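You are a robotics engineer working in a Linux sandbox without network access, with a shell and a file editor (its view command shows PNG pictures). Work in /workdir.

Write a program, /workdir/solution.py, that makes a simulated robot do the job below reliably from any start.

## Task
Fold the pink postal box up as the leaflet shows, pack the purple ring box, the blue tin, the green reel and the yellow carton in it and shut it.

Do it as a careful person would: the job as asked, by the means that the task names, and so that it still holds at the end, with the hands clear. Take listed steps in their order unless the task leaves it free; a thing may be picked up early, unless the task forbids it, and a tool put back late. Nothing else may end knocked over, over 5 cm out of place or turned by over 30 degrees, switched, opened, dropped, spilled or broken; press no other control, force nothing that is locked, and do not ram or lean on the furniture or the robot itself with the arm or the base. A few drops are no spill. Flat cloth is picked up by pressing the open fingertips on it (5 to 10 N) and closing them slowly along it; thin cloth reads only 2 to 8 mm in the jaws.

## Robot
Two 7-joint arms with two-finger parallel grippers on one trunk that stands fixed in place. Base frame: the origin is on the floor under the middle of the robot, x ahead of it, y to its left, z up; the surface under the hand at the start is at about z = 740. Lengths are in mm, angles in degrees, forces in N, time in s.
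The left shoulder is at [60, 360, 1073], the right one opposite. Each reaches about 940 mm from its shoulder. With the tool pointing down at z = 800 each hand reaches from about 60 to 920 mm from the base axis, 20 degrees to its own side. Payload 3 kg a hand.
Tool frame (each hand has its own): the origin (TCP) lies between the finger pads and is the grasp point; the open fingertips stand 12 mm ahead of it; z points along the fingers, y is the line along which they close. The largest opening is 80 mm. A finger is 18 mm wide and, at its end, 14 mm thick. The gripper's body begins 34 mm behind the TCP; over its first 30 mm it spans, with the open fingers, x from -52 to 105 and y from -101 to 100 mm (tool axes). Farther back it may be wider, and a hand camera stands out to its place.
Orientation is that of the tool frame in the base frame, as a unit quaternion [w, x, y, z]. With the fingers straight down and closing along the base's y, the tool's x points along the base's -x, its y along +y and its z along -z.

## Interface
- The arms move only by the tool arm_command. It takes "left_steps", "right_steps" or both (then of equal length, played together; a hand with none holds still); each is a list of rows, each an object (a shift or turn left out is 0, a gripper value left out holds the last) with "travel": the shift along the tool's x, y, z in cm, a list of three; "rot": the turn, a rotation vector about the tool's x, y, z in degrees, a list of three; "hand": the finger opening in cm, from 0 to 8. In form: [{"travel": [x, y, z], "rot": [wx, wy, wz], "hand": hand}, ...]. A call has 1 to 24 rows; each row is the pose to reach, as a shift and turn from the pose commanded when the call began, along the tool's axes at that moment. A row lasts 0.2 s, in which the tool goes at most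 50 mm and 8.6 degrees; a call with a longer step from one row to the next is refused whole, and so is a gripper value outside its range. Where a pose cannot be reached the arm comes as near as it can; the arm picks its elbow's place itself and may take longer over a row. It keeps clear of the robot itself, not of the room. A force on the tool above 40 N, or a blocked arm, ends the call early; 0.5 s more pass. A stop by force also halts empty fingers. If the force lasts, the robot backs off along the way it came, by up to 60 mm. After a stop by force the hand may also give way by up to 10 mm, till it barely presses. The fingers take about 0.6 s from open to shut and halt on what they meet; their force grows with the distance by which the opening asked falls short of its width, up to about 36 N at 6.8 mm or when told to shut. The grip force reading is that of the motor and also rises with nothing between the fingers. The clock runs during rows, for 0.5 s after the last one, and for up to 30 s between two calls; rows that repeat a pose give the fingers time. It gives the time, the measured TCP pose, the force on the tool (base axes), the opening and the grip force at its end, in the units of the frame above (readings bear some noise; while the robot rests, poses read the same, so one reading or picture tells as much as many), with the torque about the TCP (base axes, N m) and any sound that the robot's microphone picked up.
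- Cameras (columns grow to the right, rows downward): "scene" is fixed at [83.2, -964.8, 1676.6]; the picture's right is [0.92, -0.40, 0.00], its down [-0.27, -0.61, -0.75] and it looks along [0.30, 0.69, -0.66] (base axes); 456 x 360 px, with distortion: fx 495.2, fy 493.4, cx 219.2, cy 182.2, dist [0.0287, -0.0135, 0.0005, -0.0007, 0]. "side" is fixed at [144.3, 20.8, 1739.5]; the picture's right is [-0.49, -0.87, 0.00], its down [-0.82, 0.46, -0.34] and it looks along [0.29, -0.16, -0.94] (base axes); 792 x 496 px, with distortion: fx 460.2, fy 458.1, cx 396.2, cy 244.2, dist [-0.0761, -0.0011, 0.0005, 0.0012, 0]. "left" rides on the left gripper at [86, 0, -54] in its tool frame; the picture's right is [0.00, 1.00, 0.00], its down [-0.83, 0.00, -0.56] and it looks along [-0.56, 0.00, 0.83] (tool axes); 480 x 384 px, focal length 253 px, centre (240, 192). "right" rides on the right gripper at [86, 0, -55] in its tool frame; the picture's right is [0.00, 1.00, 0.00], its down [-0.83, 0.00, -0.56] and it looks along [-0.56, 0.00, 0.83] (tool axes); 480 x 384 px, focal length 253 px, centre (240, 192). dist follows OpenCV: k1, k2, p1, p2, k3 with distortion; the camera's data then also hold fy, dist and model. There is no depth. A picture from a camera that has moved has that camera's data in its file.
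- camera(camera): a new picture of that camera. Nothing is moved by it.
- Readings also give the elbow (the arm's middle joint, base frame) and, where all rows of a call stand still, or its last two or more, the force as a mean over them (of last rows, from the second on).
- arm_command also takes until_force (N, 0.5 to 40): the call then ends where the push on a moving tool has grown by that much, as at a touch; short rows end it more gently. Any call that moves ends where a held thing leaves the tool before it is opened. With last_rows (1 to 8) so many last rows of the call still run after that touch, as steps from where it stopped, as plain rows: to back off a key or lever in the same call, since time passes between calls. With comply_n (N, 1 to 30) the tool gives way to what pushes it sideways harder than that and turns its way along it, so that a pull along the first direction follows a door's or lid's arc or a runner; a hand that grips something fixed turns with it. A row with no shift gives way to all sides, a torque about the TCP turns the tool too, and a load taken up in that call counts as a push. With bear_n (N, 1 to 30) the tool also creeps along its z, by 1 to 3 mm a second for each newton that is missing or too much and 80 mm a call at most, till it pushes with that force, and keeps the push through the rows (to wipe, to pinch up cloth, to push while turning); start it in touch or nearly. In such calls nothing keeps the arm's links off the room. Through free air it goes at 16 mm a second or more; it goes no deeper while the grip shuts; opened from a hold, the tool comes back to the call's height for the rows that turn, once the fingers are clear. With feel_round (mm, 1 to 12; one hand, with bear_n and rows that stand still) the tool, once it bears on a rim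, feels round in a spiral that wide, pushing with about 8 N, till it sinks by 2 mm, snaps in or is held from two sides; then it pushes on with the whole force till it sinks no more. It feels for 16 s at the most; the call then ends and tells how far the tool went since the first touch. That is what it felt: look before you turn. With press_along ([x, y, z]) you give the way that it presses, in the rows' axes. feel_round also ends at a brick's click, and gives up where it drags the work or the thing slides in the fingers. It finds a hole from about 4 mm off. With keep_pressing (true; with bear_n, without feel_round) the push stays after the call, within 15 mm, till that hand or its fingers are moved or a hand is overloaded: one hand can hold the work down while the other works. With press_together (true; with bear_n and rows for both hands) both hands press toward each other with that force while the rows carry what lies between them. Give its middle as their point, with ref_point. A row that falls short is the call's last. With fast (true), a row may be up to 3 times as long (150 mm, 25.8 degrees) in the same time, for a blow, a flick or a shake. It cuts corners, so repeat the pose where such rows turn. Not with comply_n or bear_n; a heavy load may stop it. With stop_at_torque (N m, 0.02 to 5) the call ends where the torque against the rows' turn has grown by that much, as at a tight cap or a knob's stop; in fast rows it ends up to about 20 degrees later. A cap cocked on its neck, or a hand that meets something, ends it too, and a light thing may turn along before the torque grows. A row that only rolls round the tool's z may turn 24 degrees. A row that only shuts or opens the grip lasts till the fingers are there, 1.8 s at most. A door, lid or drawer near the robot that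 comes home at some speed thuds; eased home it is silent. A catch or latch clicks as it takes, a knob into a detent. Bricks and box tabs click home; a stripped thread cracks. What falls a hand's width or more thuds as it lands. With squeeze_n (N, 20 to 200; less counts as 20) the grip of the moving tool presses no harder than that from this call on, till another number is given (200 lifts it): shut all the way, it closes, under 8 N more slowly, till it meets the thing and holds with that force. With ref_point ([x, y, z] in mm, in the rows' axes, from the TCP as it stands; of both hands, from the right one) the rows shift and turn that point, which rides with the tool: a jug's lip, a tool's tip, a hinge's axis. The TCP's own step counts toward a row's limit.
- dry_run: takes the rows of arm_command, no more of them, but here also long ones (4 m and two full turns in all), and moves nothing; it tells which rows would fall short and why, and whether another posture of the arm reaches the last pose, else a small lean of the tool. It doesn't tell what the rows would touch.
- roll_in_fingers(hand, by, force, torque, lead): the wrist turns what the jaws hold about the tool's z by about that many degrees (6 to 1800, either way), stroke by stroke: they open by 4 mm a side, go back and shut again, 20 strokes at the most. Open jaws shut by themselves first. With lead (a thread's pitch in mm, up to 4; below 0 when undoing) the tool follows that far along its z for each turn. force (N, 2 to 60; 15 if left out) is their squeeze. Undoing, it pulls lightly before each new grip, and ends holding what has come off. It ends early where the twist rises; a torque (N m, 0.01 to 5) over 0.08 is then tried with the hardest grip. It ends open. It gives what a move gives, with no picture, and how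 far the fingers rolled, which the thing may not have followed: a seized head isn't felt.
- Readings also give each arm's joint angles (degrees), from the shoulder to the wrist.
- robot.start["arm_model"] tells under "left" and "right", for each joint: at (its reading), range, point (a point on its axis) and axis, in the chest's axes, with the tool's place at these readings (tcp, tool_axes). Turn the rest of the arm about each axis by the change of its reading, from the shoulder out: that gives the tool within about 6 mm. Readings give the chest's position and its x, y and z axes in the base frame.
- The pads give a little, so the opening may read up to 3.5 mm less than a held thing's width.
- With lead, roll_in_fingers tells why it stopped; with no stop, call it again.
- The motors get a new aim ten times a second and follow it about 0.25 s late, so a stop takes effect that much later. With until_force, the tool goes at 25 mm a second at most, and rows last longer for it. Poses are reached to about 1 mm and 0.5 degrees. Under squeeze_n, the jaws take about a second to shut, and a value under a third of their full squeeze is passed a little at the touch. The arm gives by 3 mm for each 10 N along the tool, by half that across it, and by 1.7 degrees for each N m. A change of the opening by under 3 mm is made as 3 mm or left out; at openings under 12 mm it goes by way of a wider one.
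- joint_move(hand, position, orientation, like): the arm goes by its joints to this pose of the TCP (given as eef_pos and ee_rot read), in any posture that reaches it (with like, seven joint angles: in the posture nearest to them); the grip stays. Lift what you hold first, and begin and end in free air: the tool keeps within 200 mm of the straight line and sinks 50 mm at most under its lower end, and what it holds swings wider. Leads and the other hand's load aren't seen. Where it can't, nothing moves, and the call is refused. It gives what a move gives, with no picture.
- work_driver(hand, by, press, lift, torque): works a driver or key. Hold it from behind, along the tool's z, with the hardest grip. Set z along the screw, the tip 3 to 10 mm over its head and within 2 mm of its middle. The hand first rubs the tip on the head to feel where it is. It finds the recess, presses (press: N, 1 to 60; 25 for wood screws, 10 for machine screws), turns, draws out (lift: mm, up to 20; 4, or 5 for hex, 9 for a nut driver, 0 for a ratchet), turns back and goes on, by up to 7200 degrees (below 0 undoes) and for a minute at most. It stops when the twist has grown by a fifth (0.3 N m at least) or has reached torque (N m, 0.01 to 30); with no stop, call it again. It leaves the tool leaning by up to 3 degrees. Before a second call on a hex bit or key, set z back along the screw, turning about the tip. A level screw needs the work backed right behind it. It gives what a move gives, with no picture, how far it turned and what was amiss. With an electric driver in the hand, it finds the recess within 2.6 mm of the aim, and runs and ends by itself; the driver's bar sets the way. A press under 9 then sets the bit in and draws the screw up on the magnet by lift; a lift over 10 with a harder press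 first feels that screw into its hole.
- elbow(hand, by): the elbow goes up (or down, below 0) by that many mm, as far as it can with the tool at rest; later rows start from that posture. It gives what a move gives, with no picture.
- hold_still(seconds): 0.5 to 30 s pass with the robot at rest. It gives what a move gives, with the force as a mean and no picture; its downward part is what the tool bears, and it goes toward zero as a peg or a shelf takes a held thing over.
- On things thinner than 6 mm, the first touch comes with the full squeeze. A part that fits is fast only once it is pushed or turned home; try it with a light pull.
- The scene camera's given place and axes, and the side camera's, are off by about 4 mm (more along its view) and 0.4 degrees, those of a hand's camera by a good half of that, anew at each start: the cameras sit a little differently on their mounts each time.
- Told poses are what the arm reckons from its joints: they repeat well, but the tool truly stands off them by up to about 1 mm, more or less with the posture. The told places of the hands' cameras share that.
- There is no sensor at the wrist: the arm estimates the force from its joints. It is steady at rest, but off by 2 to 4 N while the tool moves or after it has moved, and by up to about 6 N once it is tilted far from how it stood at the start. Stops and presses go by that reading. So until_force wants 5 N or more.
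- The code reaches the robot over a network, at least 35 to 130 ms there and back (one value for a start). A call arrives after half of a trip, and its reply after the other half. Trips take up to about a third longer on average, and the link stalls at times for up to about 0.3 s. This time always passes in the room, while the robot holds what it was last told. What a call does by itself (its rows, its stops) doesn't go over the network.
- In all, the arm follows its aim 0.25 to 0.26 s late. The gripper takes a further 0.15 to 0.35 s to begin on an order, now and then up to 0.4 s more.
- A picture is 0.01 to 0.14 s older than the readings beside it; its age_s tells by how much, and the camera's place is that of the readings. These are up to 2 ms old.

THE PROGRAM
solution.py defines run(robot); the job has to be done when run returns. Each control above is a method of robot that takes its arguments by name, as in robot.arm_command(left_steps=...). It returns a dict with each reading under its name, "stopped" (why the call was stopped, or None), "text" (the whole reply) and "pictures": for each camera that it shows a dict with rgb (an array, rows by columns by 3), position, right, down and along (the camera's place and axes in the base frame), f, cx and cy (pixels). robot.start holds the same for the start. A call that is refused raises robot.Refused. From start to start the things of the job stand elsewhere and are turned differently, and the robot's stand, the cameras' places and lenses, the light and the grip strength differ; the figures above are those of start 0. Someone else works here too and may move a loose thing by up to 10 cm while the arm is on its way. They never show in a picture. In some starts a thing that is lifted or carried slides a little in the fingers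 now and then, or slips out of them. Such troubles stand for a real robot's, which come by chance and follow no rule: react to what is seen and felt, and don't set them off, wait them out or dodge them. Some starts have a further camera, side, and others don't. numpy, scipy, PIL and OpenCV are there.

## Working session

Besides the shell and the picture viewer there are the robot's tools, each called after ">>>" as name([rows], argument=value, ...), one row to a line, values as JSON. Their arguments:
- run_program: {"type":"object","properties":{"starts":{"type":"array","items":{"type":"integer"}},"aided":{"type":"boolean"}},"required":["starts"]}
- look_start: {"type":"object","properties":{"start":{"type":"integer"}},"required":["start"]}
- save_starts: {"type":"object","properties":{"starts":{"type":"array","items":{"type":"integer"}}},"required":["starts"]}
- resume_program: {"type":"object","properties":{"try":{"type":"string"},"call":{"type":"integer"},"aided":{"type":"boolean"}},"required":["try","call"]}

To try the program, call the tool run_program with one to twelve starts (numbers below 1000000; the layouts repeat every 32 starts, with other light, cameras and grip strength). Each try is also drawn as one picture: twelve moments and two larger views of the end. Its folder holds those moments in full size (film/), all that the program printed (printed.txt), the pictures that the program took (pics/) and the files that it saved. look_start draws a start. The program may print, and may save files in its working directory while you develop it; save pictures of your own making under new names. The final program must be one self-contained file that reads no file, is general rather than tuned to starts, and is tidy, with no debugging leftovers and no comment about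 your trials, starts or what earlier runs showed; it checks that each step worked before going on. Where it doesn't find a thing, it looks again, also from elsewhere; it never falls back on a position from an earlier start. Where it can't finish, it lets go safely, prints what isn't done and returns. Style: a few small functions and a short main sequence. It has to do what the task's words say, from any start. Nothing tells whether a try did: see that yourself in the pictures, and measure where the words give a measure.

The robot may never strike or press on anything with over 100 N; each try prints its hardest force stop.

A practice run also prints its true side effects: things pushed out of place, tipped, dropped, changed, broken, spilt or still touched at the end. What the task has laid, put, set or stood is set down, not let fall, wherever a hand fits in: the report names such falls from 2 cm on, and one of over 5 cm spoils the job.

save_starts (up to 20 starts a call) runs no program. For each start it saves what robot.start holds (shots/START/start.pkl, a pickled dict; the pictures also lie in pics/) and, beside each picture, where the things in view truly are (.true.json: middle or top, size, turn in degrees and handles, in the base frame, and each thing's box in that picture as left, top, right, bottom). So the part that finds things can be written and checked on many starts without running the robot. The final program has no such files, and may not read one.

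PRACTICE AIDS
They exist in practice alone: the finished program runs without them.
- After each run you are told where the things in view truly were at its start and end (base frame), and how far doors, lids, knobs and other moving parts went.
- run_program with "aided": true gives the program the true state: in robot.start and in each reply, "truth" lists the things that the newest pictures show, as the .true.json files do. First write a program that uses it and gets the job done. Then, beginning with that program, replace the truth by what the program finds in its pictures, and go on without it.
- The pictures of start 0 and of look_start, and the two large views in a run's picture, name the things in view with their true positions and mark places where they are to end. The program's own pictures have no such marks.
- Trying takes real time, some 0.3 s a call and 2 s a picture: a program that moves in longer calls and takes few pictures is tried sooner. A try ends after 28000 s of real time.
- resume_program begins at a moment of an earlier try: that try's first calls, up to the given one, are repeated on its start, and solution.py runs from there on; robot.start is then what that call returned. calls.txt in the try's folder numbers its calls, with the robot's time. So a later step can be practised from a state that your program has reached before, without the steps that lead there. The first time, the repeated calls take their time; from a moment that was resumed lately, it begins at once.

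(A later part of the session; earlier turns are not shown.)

```bash
cd /workdir; ls; cat dev/lib0.py; cat dev/mk.sh dev/last.sh
```

```text
dev
pics
runs
shots
solution.py
start0
summ.py
import numpy as np, cv2, json
from scipy.spatial.transform import Rotation as Rot, Slerp

def quat_R(q): return Rot.from_quat([q[1],q[2],q[3],q[0]]).as_matrix()
def R_quat(R):
    q=Rot.from_matrix(R).as_quat(); return [float(q[3]),float(q[0]),float(q[1]),float(q[2])]
def rot(axis,deg):
    a=np.array(axis,float); return Rot.from_rotvec(a/np.linalg.norm(a)*np.radians(deg)).as_matrix()
DOWN=np.diag([-1.,1.,-1.])
X,Y,Z=np.eye(3)

class Rig:
    def __init__(s,robot):
        s.r=robot; s.last=robot.start; s.n=0
        s.cmd={h:s.pose(h) for h in('left','right')}
    def pose(s,h):
        return np.array(s.last[h+'_eef_pos'],float),quat_R(s.last[h+'_ee_rot'])
    def sync(s,h): s.cmd[h]=s.pose(h)
    def dense(s,h,way,v0,w):
        p0,R0=s.cmd[h]; out=[]
        for wp in way:
            p,R=np.array(wp[0],float),wp[1]; g=wp[2] if len(wp)>2 else None; v=wp[3] if len(wp)>3 and wp[3] else v0
            rv=Rot.from_matrix(R0.T@R).as_rotvec()
            n=max(1,int(np.ceil(max(np.linalg.norm(p-p0)/v,np.degrees(np.linalg.norm(rv))/w)-1e-6)))
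            for i in range(1,n+1):
                out.append((p0+(p-p0)*i/n,R0@Rot.from_rotvec(rv*i/n).as_matrix(),g))
            p0,R0=p,R
        return out
    def rows(s,h,poses):
        p0,R0=s.cmd[h]; rows=[]
        for p,R,g in poses:
            row={'travel':((p-p0)@R0/10).tolist(),'rot':np.degrees(Rot.from_matrix(R0.T@R).as_rotvec()).tolist()}
            if g is not None: row['hand']=g/10
            rows.append(row)
        return rows
    def move(s,v=45,w=8,opts={},**ways):
        D={h:s.dense(h,way,v,w) for h,way in ways.items()}
        n=max(len(d) for d in D.values())
        for d in D.values(): d+= [d[-1]]*(n-len(d))
        for i in range(0,n,24):
            s.last=s.r.arm_command(**{h+'_steps':s.rows(h,d[i:i+24]) for h,d in D.items()},**opts)
            extra=[l for l in s.last['text'].split('\n') if not l.startswith(('time','left_','right_','chest','stops so','left joints','right joints')) and l.strip()]
            extra=[l for l in extra if not l.startswith('stopped')]
            extra=[l for l in extra if not l.startswith('hardest')]
            if extra: print('NOTE',extra)
            if s.last['stopped']:
                print('STOPPED',s.last['stopped'])
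                for h in D: s.sync(h)
                return s.last['stopped']
            for h,d in D.items():
                s.cmd[h]=d[i:i+24][-1][:2]
                err=np.linalg.norm(s.pose(h)[0]-s.cmd[h][0])
                if h+' hand out of reach' in s.last['text']: s.sync(h)
    def pic(s,cam):
        r=s.r.camera(camera=cam); return r['pictures'][cam]
def cam_pose(at,along,dist,right):
    """tool pose that puts the hand camera dist from at, looking along"""
    a=np.array(along,float); a/=np.linalg.norm(a); r=np.array(right,float); r-=a*(r@a); r/=np.linalg.norm(r); d=np.cross(a,r)
    C=np.array([r,d,a]).T; Ct=np.array([[0,1,0],[-.829,0,-.559],[-.559,0,.829]]).T
    R=Rot.from_matrix(C@Ct.T).as_matrix()
    return np.array(at)-a*dist-R@np.array([86,0,-54.5]),R
#!/bin/bash
# usage: mk.sh < body
cd /workdir; cat dev/lib0.py dev/exp.py - > solution.py
d=$(ls -d /workdir/runs/* | tail -1); cat $d/printed.txt
```

```bash
cd /workdir; cat dev/exp.py; cat dev/cam.py; cat dev/mont.py; ls runs | tail -8
```

```text
np.set_printoptions(suppress=True,linewidth=200)
def truth(g):
    return {t['name'].replace('pink postal box','').strip() or 'box':t for t in (g.last.get('truth') or [])}
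def show(g,tag,cam=None):
    if cam:
        r=g.r.camera(camera=cam); g.last={**g.last,'truth':r.get('truth')}
    T=truth(g); L=g.last
    ab=lambda n:''.join(w[0] for w in n.split()) if ' ' in n else n
    print(tag,'t=%.1f'%L['time'],{ab(n):round(t['now']) for n,t in T.items() if 'now' in t and abs(t['now'])>.6 and (n in getattr(g,'only',[n]))},T.get('box',{}).get('centre'),T.get('box',{}).get('yaw'),T.get('box',{}).get('tilt'),
      'L',np.round(g.B.loc(L['left_eef_pos']),1),np.round(np.array(L['left_force'])@g.B.R,1),'R',np.round(g.B.loc(L['right_eef_pos']),1),np.round(np.array(L['right_force'])@g.B.R,1), [l for l in L['text'].split('\n') if 'sound' in l or 'heard' in l])
class Frame:
    def __init__(s,c,yaw): s.c=np.array(c,float); s.R=rot(Z,yaw); s.yaw=yaw
    def at(s,*p): return s.c+s.R@np.array(p,float).ravel()
    def loc(s,p): return (np.array(p)-s.c)@s.R
    def tip(s,p,turn,lean=0,roll=0,g=None,v=None):
        """fingertip middle at p; camera side (tool x) toward angle turn; hand leans toward its camera by lean"""
        R=s.R@rot(Z,turn-180)@DOWN@rot(Y,-lean)@rot(X,roll)
        return (s.at(p)-12*R[:,2],R,g,v)
def ang(g,n): 
    t=truth(g).get(n); return t and t['now']
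def pt(B,p,R,off,g=None,v=None):
    """tool pose with tool point off at box point p"""
    return (B.at(p)-R@np.array(off,float),R,g,v)
import time
HAND={-1:'left',1:'right'}
def reframe(g):
    T=truth(g); P=[];Q=[]
    for n,q in (('box',(0,0)),('left side',(-96.5,0)),('right side',(96.5,0)),('front wall',(0,-66.5)),('back wall',(0,66.5))):
        if n in T: P.append(T[n].get('pivot',T[n]['centre'])[:2]); Q.append(q)
    P=np.array(P);Q=np.array(Q); p=P-P.mean(0); q=Q-Q.mean(0)
    yaw=np.degrees(np.arctan2((q[:,0]*p[:,1]-q[:,1]*p[:,0]).sum(),(p*q).sum())) if len(P)>2 else T['box']['yaw']
    c=P.mean(0)-rot(Z,yaw)[:2,:2]@Q.mean(0)
    g.B=Frame([c[0],c[1],740],yaw); return g.B
def wait(g,s): g.last=g.r.hold_still(seconds=s)
def ori(B,turn,lean=0,roll=0): return B.tip((0,0,0),turn,lean,roll)[1]
def OUT(s): return 90-90*s
def lift_side(g,s):
    B=reframe(g); me,other=HAND[s],HAND[-s]
    H=lambda z,v=None:B.tip((-s*40,0,z),OUT(-s),25,g=80,v=v)
    off=(0,14*s,12); R=ori(B,270,0,3*s)
    g.move(**{me:[pt(B,(s*146,0,90),R,off,0)],other:[H(90)]})
    g.move(**{me:[pt(B,(s*146,0,20),R,off),pt(B,(s*146,0,5),R,off,v=8),pt(B,(s*146,0,-1),R,off,v=2)],other:[H(25),H(10,8),H(-4,3)]})
    way=[pt(B,(s*133.5,0,-1),R,off,v=3)]
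    for a in range(5,46,5):
        t=np.radians(a); way.append(pt(B,(s*(96.5+37*np.cos(t)),0,40*np.sin(t)),ori(B,270,0,s*(3+min(15,max(0,a-12)))),off,v=2))
    g.move(**{me:way}); show(g,'lifted')
    g.move(**{me:[pt(B,(s*150,0,28),way[-1][1],off,v=8),pt(B,(s*150,0,90),R,off)]})
    g.move(**{other:[H(90)]}); show(g,'off')
def squeeze_sides(g,top=134):
    B=reframe(g)
    def P(s,a,v=6):
        t=np.radians(a)
        if a<=90: p=(96.5+43*np.cos(t)+1.5*np.sin(t),0,min(43*np.sin(t)-6,30))
        else: p=(96.5+30*np.cos(t)+1.5*np.sin(t),0,1.5+30*np.sin(t)-1.5*np.cos(t))
        return pt(B,(s*p[0],0,p[2]),ori(B,OUT(s)),(-9,0,12),0,v)
    return P
def hull(open_=0):
    """corners of the two fingers in the tool frame"""
    return np.array([(x,sy*(open_/2+y),z) for x in(-9,9) for sy in(-1,1) for y,z in((14,12),(14+34*.268,-22))])
def ear_pose(B,sx,sy,e,side=82,extra=0,up=0,v=6,lean=15):
    s,t=np.radians(side),np.radians(e)
    h=np.array([sx*np.cos(s),0,np.sin(s)]); m=np.array([sx*np.sin(s),0,-np.cos(s)]); y=np.array([0,sy,0.])
    d=y*np.cos(t)-m*np.sin(t); n=m*np.cos(t)+y*np.sin(t)
    R=ori(B,OUT(sx),np.interp(e,(60,110),(lean,0)),-sx*sy*np.interp(e,(0,30,60,110),(4,12,12,0)))
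    Rl=B.R.T@R
    p=np.array([sx*96.5,sy*63.5,1.5])+d*np.interp(e,(90,155),(36,29))+h*10
    sup=max(-(hull()-[0,0,12])@Rl.T@n)
    p=p+n*(1.5+sup+extra)+[0,0,up]
    return pt(B,p,R,(0,0,12),0,v)
def fold_ears(g,sx,hx=72,top=157,hold=4):
    B=reframe(g); me,other=HAND[sx],HAND[-sx]
    H=lambda z,v=None:B.tip((-sx*hx,0,z),OUT(-sx),0,g=50,v=v)
    g.move(**{other:[H(90)],me:[ear_pose(B,sx,-1,0,extra=10,up=80,v=45)]})
    g.move(**{other:[H(15,20),H(6,5),H(-4,2)]})
    for sy in(-1,1):
        P=lambda e,**k:ear_pose(B,sx,sy,e,**k)
        g.move(**{me:[P(0,extra=10,up=70,v=45),P(0,extra=10,v=20)]+[P(a,v=9) for a in np.linspace(0,top,14)]}); show(g,'ear')
        wait(g,hold)
        g.move(**{me:[P(e,v=14) for e in np.linspace(top,80,5)]+[P(80,extra=3,up=60,v=30)]})
    g.move(**{other:[H(90,20)]}); show(g,'ears done')
def dry(g,**ways):
    r=g.r.dry_run(**{h+'_steps':g.rows(h,[w[:3] for w in way]) for h,way in ways.items()}); print('DRY',r['text'][:700])
def chain(angles,lengths,y0=-66.5,s=-1):
    y,z,d=y0,1.5,0
    for a,l in zip(angles,lengths):
        d+=a; y+=s*l*np.cos(np.radians(d)); z+=l*np.sin(np.radians(d))
    return y,z,d
def about(wp,c,axis,deg,g=None,v=None):
    Q=rot(axis,deg); return (c+Q@(wp[0]-c),Q@wp[1],g,v)
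def front_way(B,x=56,w=44):
    off=(0,-(w/2+14),12); R=ori(B,0); way=[]
    for a,t in ((14,1),(22,3),(32,6),(45,11),(60,19),(75,23),(90,27),(90,35),(90,45)):
        d=a+2*t
        y,z,_=chain((a,t,t),(43.5,6.5,np.interp(d,(105,150,180),(44.5,44.5,54))))
        back=np.radians(max(d,105)); n=np.radians(d)
        y+=14*np.cos(back)-1.5*np.sin(n); z-=14*np.sin(back)+1.5*np.cos(n)
        way.append(pt(B,(x,y,z),R,off,w,6))
    return way
def fr(g,tag,h='right'):
    T=truth(g); a=[T[n]['now'] if n in T else np.nan for n in('front wall','wall top','inner wall','left front ear','right front ear')]
    y,z,d=chain(a[:3],(43.5,6.5,44.5)); L=g.last
    print(tag,np.round(a,1),'tab %.1f %.1f'%(y,z),np.round(g.B.loc(L[h+'_eef_pos'])[1:],1),np.round(np.array(L[h+'_force'])@g.B.R,0)[1:],L[h+'_opening'],L[h+'_gripper_force'],L.get('sound',''))
def sub(B,x,y,a): return Frame(B.at(x,y,0),B.yaw+a)
def lift(g,me,F,L,cam):
    """friction lift of the panel that lies along +x of F"""
    s=-cam; off=(0,14*s,12); R=ori(F,90*cam,0,3*s)
    g.move(**{me:[pt(F,(L+6.5,0,20),R,off,0),pt(F,(L+6.5,0,5),R,off,v=8),pt(F,(L+6.5,0,-1),R,off,v=2)]})
    way=[pt(F,(L-6,0,-1),R,off,v=3)]
    for a in range(5,46,5):
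        t=np.radians(a); way.append(pt(F,((L-6)*np.cos(t),0,(L-3)*np.sin(t)),ori(F,90*cam,0,s*(3+min(15,max(0,a-12)))),off,v=2))
    g.move(**{me:way}); show(g,'lifted')
    g.move(**{me:[pt(F,(L+10,0,26),way[-1][1],off,v=8),pt(F,(L+10,0,70),R,off)]}); show(g,'off')
def lidframe(g):
    T=truth(g); n='left lid wing' if 'left lid wing' in T else 'right lid wing'
    p=np.array(T['back wall']['pivot']); a=np.array(T['back wall']['axis']); yaw=np.degrees(np.arctan2(a[1],a[0]))
    c=p-rot(Z,yaw)@[0,66.5,0]; g.B=Frame([c[0],c[1],740],yaw); print('frame',c,yaw); return g.B
def sweep_point(a,L,r):
    t=np.radians(a)
    if a<=90: return np.array([(L-4)*np.cos(t)+1.5*np.sin(t),0,min(L*np.sin(t)-8,r)])
    return np.array([r*np.cos(t)+1.5*np.sin(t),0,1.5+r*np.sin(t)-1.5*np.cos(t)])
LID=['back wall','lid','lid flap','left lid wing','right lid wing']
def do_flap(g,B,first=True):
    H=lambda z,v=None:B.tip((-55,180,z),180,15,g=50,v=v)
    F=sub(B,50,233,90)
    g.move(left=[H(90)],right=[B.tip((50,290,90),0,g=0)])
    g.move(left=[H(20,20),H(8,5),H(-4,2)]); show(g,'held')
    if first: lift(g,'right',F,35,-1)
    R=ori(F,270); w=60
    P=lambda p,v=6:pt(F,p,R,(0,-w/2,12),w,v)
    g.move(right=[P((45,0,70),30),P((45,0,15),15),P((45,0,4),4)])
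    for aa in ((15,),(25,35),(45,60),(75,90,110,130,150),(165,175,180)):
        g.move(right=[P(np.maximum(sweep_point(a,35,22),(-99,0,4))) for a in aa]); show(g,'flap')
    wait(g,3); show(g,'held')
    g.move(right=[P(sweep_point(a,35,22),10) for a in (160,130,100,85)]+[P((10,0,80),20)]); show(g,'flap off')
    g.move(left=[H(90,20)]); show(g,'end')
def do_wings(g,B,top=180,y=183,first=True):
    for s in((1,-1) if first else ()):
        H=lambda z,v=None:B.tip((-s*40,y,z),OUT(-s),5,g=40,v=v)
        F=sub(B,s*92,y,OUT(s)); me,other=HAND[s],HAND[-s]
        g.move(**{other:[H(90)],me:[F.tip((57,0,90),90*s,g=0)]})
        g.move(**{other:[H(20,20),H(8,5),H(-4,2)]}); show(g,'held')
        lift(g,me,F,36,s); g.move(**{other:[H(90,20)]})
    Fs={s:sub(B,s*92,y,OUT(s)) for s in(1,-1)}
    P=lambda s,p,lean=0,v=6:pt(Fs[s],p,ori(Fs[s],0,lean),(-9,0,12),0,v)
    both=lambda f:g.move(**{HAND[s]:f(s) for s in(1,-1)})
    both(lambda s:[P(s,(46,0,90),v=40),P(s,(46,0,15),v=20),P(s,(46,0,1.5),v=4)])
    for aa in ((15,),(25,35),(45,60),(75,90,110,130,150),(165,175,top)):
        both(lambda s:[P(s,np.maximum(sweep_point(a,36,24),(-99,0,1.5)),np.interp(a,(90,150),(0,10))) for a in aa]); show(g,'wings')
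    wait(g,3); show(g,'held')
    both(lambda s:[P(s,sweep_point(a,36,24),5,10) for a in (160,130,100,85)]+[P(s,(10,0,90),0,20)]); show(g,'off')
def lid_point(a,r=98):
    t=np.radians(a)
    if a<=90: return np.array([66.5+164*np.cos(t)+1.5*np.sin(t),166*np.sin(t)-22])
    return np.array([66.5+r*np.cos(t)+1.5*np.sin(t),45+r*np.sin(t)-1.5*np.cos(t)])
def crease_flap(g,B,top):
    H=lambda z,v=None:B.tip((-58,160,z),180,6,g=20,v=v)
    F=sub(B,55,233,90); R=ori(F,270); w=50
    P=lambda p,v=6:pt(F,p,R,(0,-w/2,12),w,v)
    g.move(left=[H(90)],right=[P((45,0,70),30)])
    g.move(left=[H(20,20),H(8,5),H(-4,2)],right=[P((45,0,15),15),P((45,0,4),4)])
    g.move(right=[P(np.maximum(sweep_point(a,35,22),(-99,0,4))) for a in [15,25,35,45,60,75]+list(np.linspace(90,top,4))]); wait(g,2); show(g,'flap')
    g.move(right=[P(sweep_point(a,35,22),10) for a in np.linspace(top,50,4)]+[P((35,0,80),20)])
    g.move(left=[H(90,20)])
def crease_wings(g,B,top,y=183):
    Fs={s:sub(B,s*92,y,OUT(s)) for s in(1,-1)}
    P=lambda s,p,lean=0,v=6:pt(Fs[s],p,ori(Fs[s],0,lean),(-9,0,12),0,v)
    both=lambda f:g.move(**{HAND[s]:f(s) for s in(1,-1)})
    both(lambda s:[P(s,(46,0,90),v=40),P(s,(46,0,15),v=20),P(s,(46,0,1.5),v=4)])
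    both(lambda s:[P(s,np.maximum(sweep_point(a,36,24),(-99,0,1.5)),np.interp(a,(90,150),(0,10))) for a in [15,25,35,45,60,75]+list(np.linspace(90,top,4))]); wait(g,2); show(g,'wings')
    both(lambda s:[P(s,sweep_point(a,36,24),5,10) for a in np.linspace(top,45,4)]+[P(s,(36,0,90),0,20)]); show(g,'off')
def rock_turn(g,B):
    G=lambda d,w,v=None:(lambda q:(q[0]-d*q[1][:,2],q[1],w,v))(B.tip((-96.5,0,20),90,-20))
    c=B.at(0,66.5,1.5); ax=B.R@[-1,0,0]; a0=ang(g,'back wall')
    g.move(left=[B.tip((-130,150,170),180),about(G(60,0),c,ax,a0,g=24),about(G(0,0),c,ax,a0,g=24,v=15)],right=[B.tip((250,0,150),0)])
    g.move(left=[about(G(0,0),c,ax,a0,g=0)]*4)
    g.move(left=[about(G(0,0),c,ax,a,v=10) for a in np.linspace(a0,0,6)])
    K=lambda B,z,w,v=None:B.tip((-96.5,0,z),90,-20,g=w,v=v)
    g.move(left=[K(Frame(B.c+(np.array([560,-23,740])-B.c)*k,B.yaw*(1-k)),20.5,0,20) for k in np.linspace(0,1,12)])
    B=g.B=Frame((560,-23,740),0)
    g.move(left=[K(B,20,24)]*4+[K(B,80,24,20)]); show(g,'turned','scene')
def raise_lid(g,B):
    H=lambda z,v=None:pt(B,(0,-65,z),ori(B,270,38),(9,0,12),0,v)
    P=lambda yz,lean=0,v=12:pt(B,(0,*yz),ori(B,90,lean),(-9,0,12),0,v)
    g.move(right=[H(80)],left=[P((0,170),0,40),P((222,170),20,40),P((222,75),20,25)])
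    g.move(right=[H(54,8),H(43,2)])
    g.move(left=[P(lid_point(a,80),np.interp(a,(50,90),(20,15))) for a in (36,45,55,65,75,90,105,120,135,145)]); show(g,'145','scene')
def cup(B,lam,w=70,v=6,back=0,down=0):
    """rear finger on the back wall, front finger on the lid that stands lam above level"""
    Rc=np.array([68.+back,36-down]); l=np.radians(lam); n=np.array([np.sin(l),np.cos(l)])
    k=(1.5+n@(np.array([66.5,45])-[68,36]))/w; rho=lam+np.degrees(np.arcsin(k))
    return pt(B,(0,*Rc),ori(B,180,0,-rho) if ori(B,180,0,-rho)[1,2]<0 else ori(B,180,0,rho),(0,w/2,12),w,v)
def flap_point(lam,f,r):
    l=np.radians(lam); d=np.radians(180-lam+f)
    return np.array([66.5-123.5*np.cos(l)+r*np.cos(d)+1.5*np.sin(d),45+123.5*np.sin(l)+r*np.sin(d)-1.5*np.cos(d)])
def raise2(g,B,w=70):
    H=lambda z,v=None:pt(B,(0,-65,z),ori(B,270,38),(9,0,12),0,v)
    sg=1 if ori(B,180,0,20)[1,2]<0 else -1
    P=lambda yz,rho,v=12:pt(B,(0,*yz),ori(B,180,0,sg*rho),(0,-w/2-14,12),w,v)
    g.move(right=[H(80)],left=[P((0,190),0,40),P((222,190),25,40),P((222,75),25,25)])
    g.move(right=[H(54,8),H(43,2)])
    g.move(left=[P(lid_point(a,85),r) for a,r in ((36,28),(45,28),(55,28),(65,28),(75,28),(90,30),(105,34),(120,38),(135,42))]); show(g,'135','scene')
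    g.move(left=[cup(B,35,back=3),cup(B,28,back=1)]); show(g,'cup','scene')
import numpy as np, cv2, json, pickle
def load(path):
    d=json.load(open(path[:-4]+'.json')); d={k:(np.array(v) if isinstance(v,list) else v) for k,v in d.items()}
    d['rgb']=cv2.imread(path)[:,:,::-1].copy(); return d
def ray(p,uv):
    K=np.array([[p['f'],0,p['cx']],[0,p.get('fy',p['f']),p['cy']],[0,0,1]])
    n=cv2.undistortPoints(np.array(uv,float).reshape(-1,1,2),K,np.array(p.get('dist',np.zeros(5)),float)).reshape(-1,2)
    return n[:,:1]*p['right']+n[:,1:]*p['down']+p['along']
def onz(p,uv,z):
    d=ray(p,uv); return p['position']+d*((z-p['position'][2])/d[:,2:])
def proj(p,P):
    P=np.array(P,float).reshape(-1,3)-p['position']; c=np.stack([P@p['right'],P@p['down'],P@p['along']],1)
    x,y=c[:,0]/c[:,2],c[:,1]/c[:,2]; k=p.get('dist',np.zeros(5)); r=x*x+y*y; s=1+k[0]*r+k[1]*r*r
    xd=x*s+2*k[2]*x*y+k[3]*(r+2*x*x); yd=y*s+k[2]*(r+2*y*y)+2*k[3]*x*y
    return np.stack([xd*p['f']+p['cx'],yd*p.get('fy',p['f'])+p['cy']],1)
def tri(obs):
    A=np.zeros((3,3));b=np.zeros(3)
    for p,uv in obs:
        d=ray(p,uv)[0]; d/=np.linalg.norm(d); M=np.eye(3)-np.outer(d,d); A+=M; b+=M@p['position']
    return np.linalg.solve(A,b)
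import sys,cv2,numpy as np,glob,os
# usage: mont.py out cols scale rot files...
out,cols,sc,rot=sys.argv[1],int(sys.argv[2]),float(sys.argv[3]),int(sys.argv[4]); fs=sys.argv[5:]
ims=[]
for f in fs:
    im=cv2.imread(f)
    if rot and ('left' in f or 'right' in f): im=im[::-1,::-1].copy()
    im=cv2.resize(im,None,fx=sc,fy=sc,interpolation=cv2.INTER_CUBIC)
    cv2.putText(im,os.path.basename(f)[:-4],(3,14),0,0.5,(0,255,255),1); ims.append(im)
H=max(i.shape[0] for i in ims);W=max(i.shape[1] for i in ims)
ims=[cv2.copyMakeBorder(i,0,H-i.shape[0],0,W-i.shape[1],cv2.BORDER_CONSTANT) for i in ims]
while len(ims)%cols: ims.append(np.zeros_like(ims[0]))
cv2.imwrite(out,np.vstack([np.hstack(ims[i:i+cols]) for i in range(0,len(ims),cols)]))
034_start22
035_start22
036_start22
037_start22
038_start22
039_start22
040_start22
041_start22
```

```bash
cd /workdir; cat runs/041_start22/printed.txt | cut -c1-300; tail -25 runs/041_start22/calls.txt | cut -c1-200; ls runs/041_start22/pics | tail; ls pics start0/pics
```

```text
0 t=338.9 {'llw': 14, 'rlw': 15, 'lf': 15, 'bw': 37} [514.0, -24.0, 782.0] -88.0 37 L [-110.3  182.4  102. ] [ 1.4 -2.   0.3] R [113.  183.4 102.2] [ 0.1 -0.  -3. ] []
flap t=350.0 {'llw': 14, 'lf': 89, 'rlw': 15, 'bw': 37} [513.0, -23.0, 782.0] -88.0 37 L [-58.3 160.   15.8] [-1.5 -8.  16.4] R [ 56.  206.1  41.6] [2.5 3.5 8. ] []
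wings t=364.1 {'llw': 170, 'rlw': 170, 'lf': 48, 'bw': 37} [513.0, -23.0, 781.0] -88.0 37 L [-80.3 183.9  17.7] [-2.3  0.4  4.4] R [ 79.8 184.   17.6] [ 2.4 -1.3  3.8] []
off t=367.2 {'llw': 96, 'rlw': 96, 'lf': 48, 'bw': 37} [512.0, -22.0, 781.0] -88.0 37 L [-137.2  183.3  101.8] [1.3 0.5 0.4] R [136.3 182.9 102.1] [-0.7 -0.6 -2.9] []
turned t=380.9 {'llw': 96, 'bw': 36, 'lf': 48} [559.0, -23.0, 741.0] 0.0 0 L [-96.6  -2.8  91.9] [-1.4 -1.1 -0.3] R [ -47.3 -251.4  162.7] [-1.2  0.8 -0.8] []
NOTE ['left hand out of reach, approached as far as the arm can: row 2 (row 2: the arm would meet the other arm; short by 7.0 mm and 4.0 degrees)']
135 t=397.8 {'lf': 46, 'rlw': 96, 'llw': 96, 'bw': 34} [556.0, -144.0, 766.0] -1.0 22 L [-0.1 52.2 82.3] [-1.  -4.  -0.6] R [ -27.6 -191.1  101.7] [-1.7  1.4 -2.7] []
cup t=399.5 {'lf': 46, 'rlw': 96, 'llw': 96, 'bw': 34} [556.0, -146.0, 770.0] -1.0 25 L [-0.3 46.6 66.3] [ 0.7 -4.2  0. ] R [ -27.8 -191.8  101.4] [-1.3  0.1 -2.6] []
ready t=402.1 {'lf': 46, 'rlw': 96, 'llw': 96, 'bw': 34} [556.0, -146.0, 770.0] -1.0 25 L [-0.1 47.3 65.7] [ 1.2 -1.7  0.3] R [ -28.6 -191.5  158.4] [-0.2 -0.8 -2.5] []
27 60 t=403.7 {'lf': 46, 'rlw': 96, 'llw': 96, 'bw': 34} [556.0, -146.0, 769.0] -1.0 25 L [ 0.2 46.6 66. ] [ 0.1 -1.7 -0.9] R [ -28.4 -189.2  139.8] [-0.7  1.  -1.4] []
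25 80 t=405.1 {'lf': 46, 'rlw': 96, 'llw': 96, 'bw': 34} [556.0, -147.0, 769.0] -1.0 24 L [-0.1 45.1 64.5] [-1.2 -2.6 -1.7] R [ -28.3 -188.7  129.9] [-1.3  1.3 -2.3] []
23 100 t=406.2 {'lf': 46, 'rlw': 96, 'llw': 96, 'bw': 34} [556.0, -147.0, 768.0] -1.0 24 L [ 0.3 44.1 64.2] [-1.3 -2.8 -1.7] R [ -28.3 -185.3  120.8] [-1.7  2.3 -0.2] []
21 112 t=407.4 {'lf': 46, 'rlw': 96, 'llw': 96, 'bw': 34} [556.0, -147.0, 768.0] -1.0 24 L [ 0.  43.1 63.1] [-0.4 -3.1 -0.2] R [ -27.9 -183.6  115.7] [-2.2  0.7 -1.5] []
16 112 t=408.6 {'lf': 46, 'rlw': 96, 'llw': 96, 'bw': 34} [556.0, -147.0, 768.0] -1.0 23 L [-0.2 40.7 60.9] [-1.6 -3.4  0.8] R [ -27.7 -189.   107.8] [-0.7  0.  -0.8] []
12 108 t=409.8 {'lf': 46, 'rlw': 96, 'llw': 96, 'bw': 34} [556.0, -148.0, 767.0] -1.0 23 L [ 0.3 39.2 59.7] [-1.6 -3.5  0.9] R [ -27.6 -193.   104.4] [-1.   0.5 -1.2] []
off t=412.4 {'lf': 46, 'rlw': 96, 'llw': 96, 'bw': 34} [556.0, -148.0, 767.0] -1.0 23 L [ 0.3 39.3 59.5] [-0.4 -3.7  0.8] R [ -25.7 -293.7  163.3] [-0.5  1.3 -2.5] []
5 t=413.4 {'lf': 46, 'rlw': 96, 'bw': 34, 'llw': 96} [556.0, -148.0, 766.0] -1.0 22 L [ 0.4 36.8 56.3] [-1.8 -2.9 -0.1] R [ -25.8 -293.8  163.2] [-0.7  0.7 -2. ] []
0 t=414.3 {'lf': 46, 'rlw': 96, 'bw': 34, 'llw': 96} [556.0, -148.0, 766.0] -1.0 22 L [-0.1 35.2 52.7] [ 0.2 -1.4  1.1] R [ -25.7 -293.7  163.1] [-1.   1.2 -1.1] []
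-3 t=415.5 {'lf': 46, 'bw': 34, 'rlw': 96, 'llw': 96} [556.0, -148.0, 766.0] -1.0 21 L [-0.2 34.5 51.8] [-0.9 -3.1 -0.5] R [ -25.7 -293.9  163.1] [-1.   1.4 -1.4] []
free t=420.3 {'lf': 46, 'rlw': 96, 'llw': 96, 'bw': 34} [556.0, -152.0, 753.0] -1.0 10 L [ -0.2  46.1 127.9] [-2.2 -2.9 -0.3] R [ -25.7 -294.   163.1] [-0.2  1.1 -1.8] []
wait t=426.1 {'lf': 46, 'rlw': 96, 'llw': 96, 'bw': 34} [556.0, -152.0, 753.0] -1.0 10 L [ -0.1  45.8 127.7] [-2.4 -3.4 -0.1] R [ -25.7 -294.   163.1] [-0.4  1.1 -1.9] []
wait t=431.7 {'lf': 46, 'rlw': 96, 'llw': 96, 'bw': 34} [556.0, -152.0, 753.0] -1.0 10 L [ -0.1  45.8 127.7] [-2.6 -3.3 -0.2] R [ -25.7 -294.   163.1] [-0.3  1.1 -1.8] []
wait t=437.3 {'lf': 46, 'rlw': 96, 'llw': 96, 'bw': 34} [556.0, -152.0, 753.0] -1.0 10 L [ -0.1  45.8 127.7] [-2.4 -3.2 -0.3] R [ -25.7 -294.   163.1] [-0.3  1.1 -1.8] []
188 405.2 s camera
189 406.2 s arm_command
190 406.4 s camera
191 407.4 s arm_command
192 407.6 s camera
193 408.6 s arm_command
194 408.7 s camera
195 409.8 s arm_command
196 409.9 s camera
197 412.4 s arm_command
198 412.5 s camera
199 413.4 s arm_command
200 413.5 s camera
201 414.3 s arm_command
202 414.5 s camera
203 415.5 s arm_command
204 415.6 s camera
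205 418.2 s hold_still
206 420.3 s arm_command
207 420.4 s camera
208 426.1 s hold_still
209 431.7 s hold_still
210 437.3 s hold_still
211 439.2 s arm_command
212 439.3 s camera
256_scene.json
256_scene.png
258_scene.json
258_scene.png
260_scene.json
260_scene.png
263_scene.json
263_scene.png
268_right.json
268_right.png
pics:
m.png
scenes.png
scenes2.png

start0/pics:
000_left.json
000_left.png
000_right.json
000_right.png
000_scene.json
000_scene.png
000_side.json
000_side.png
```

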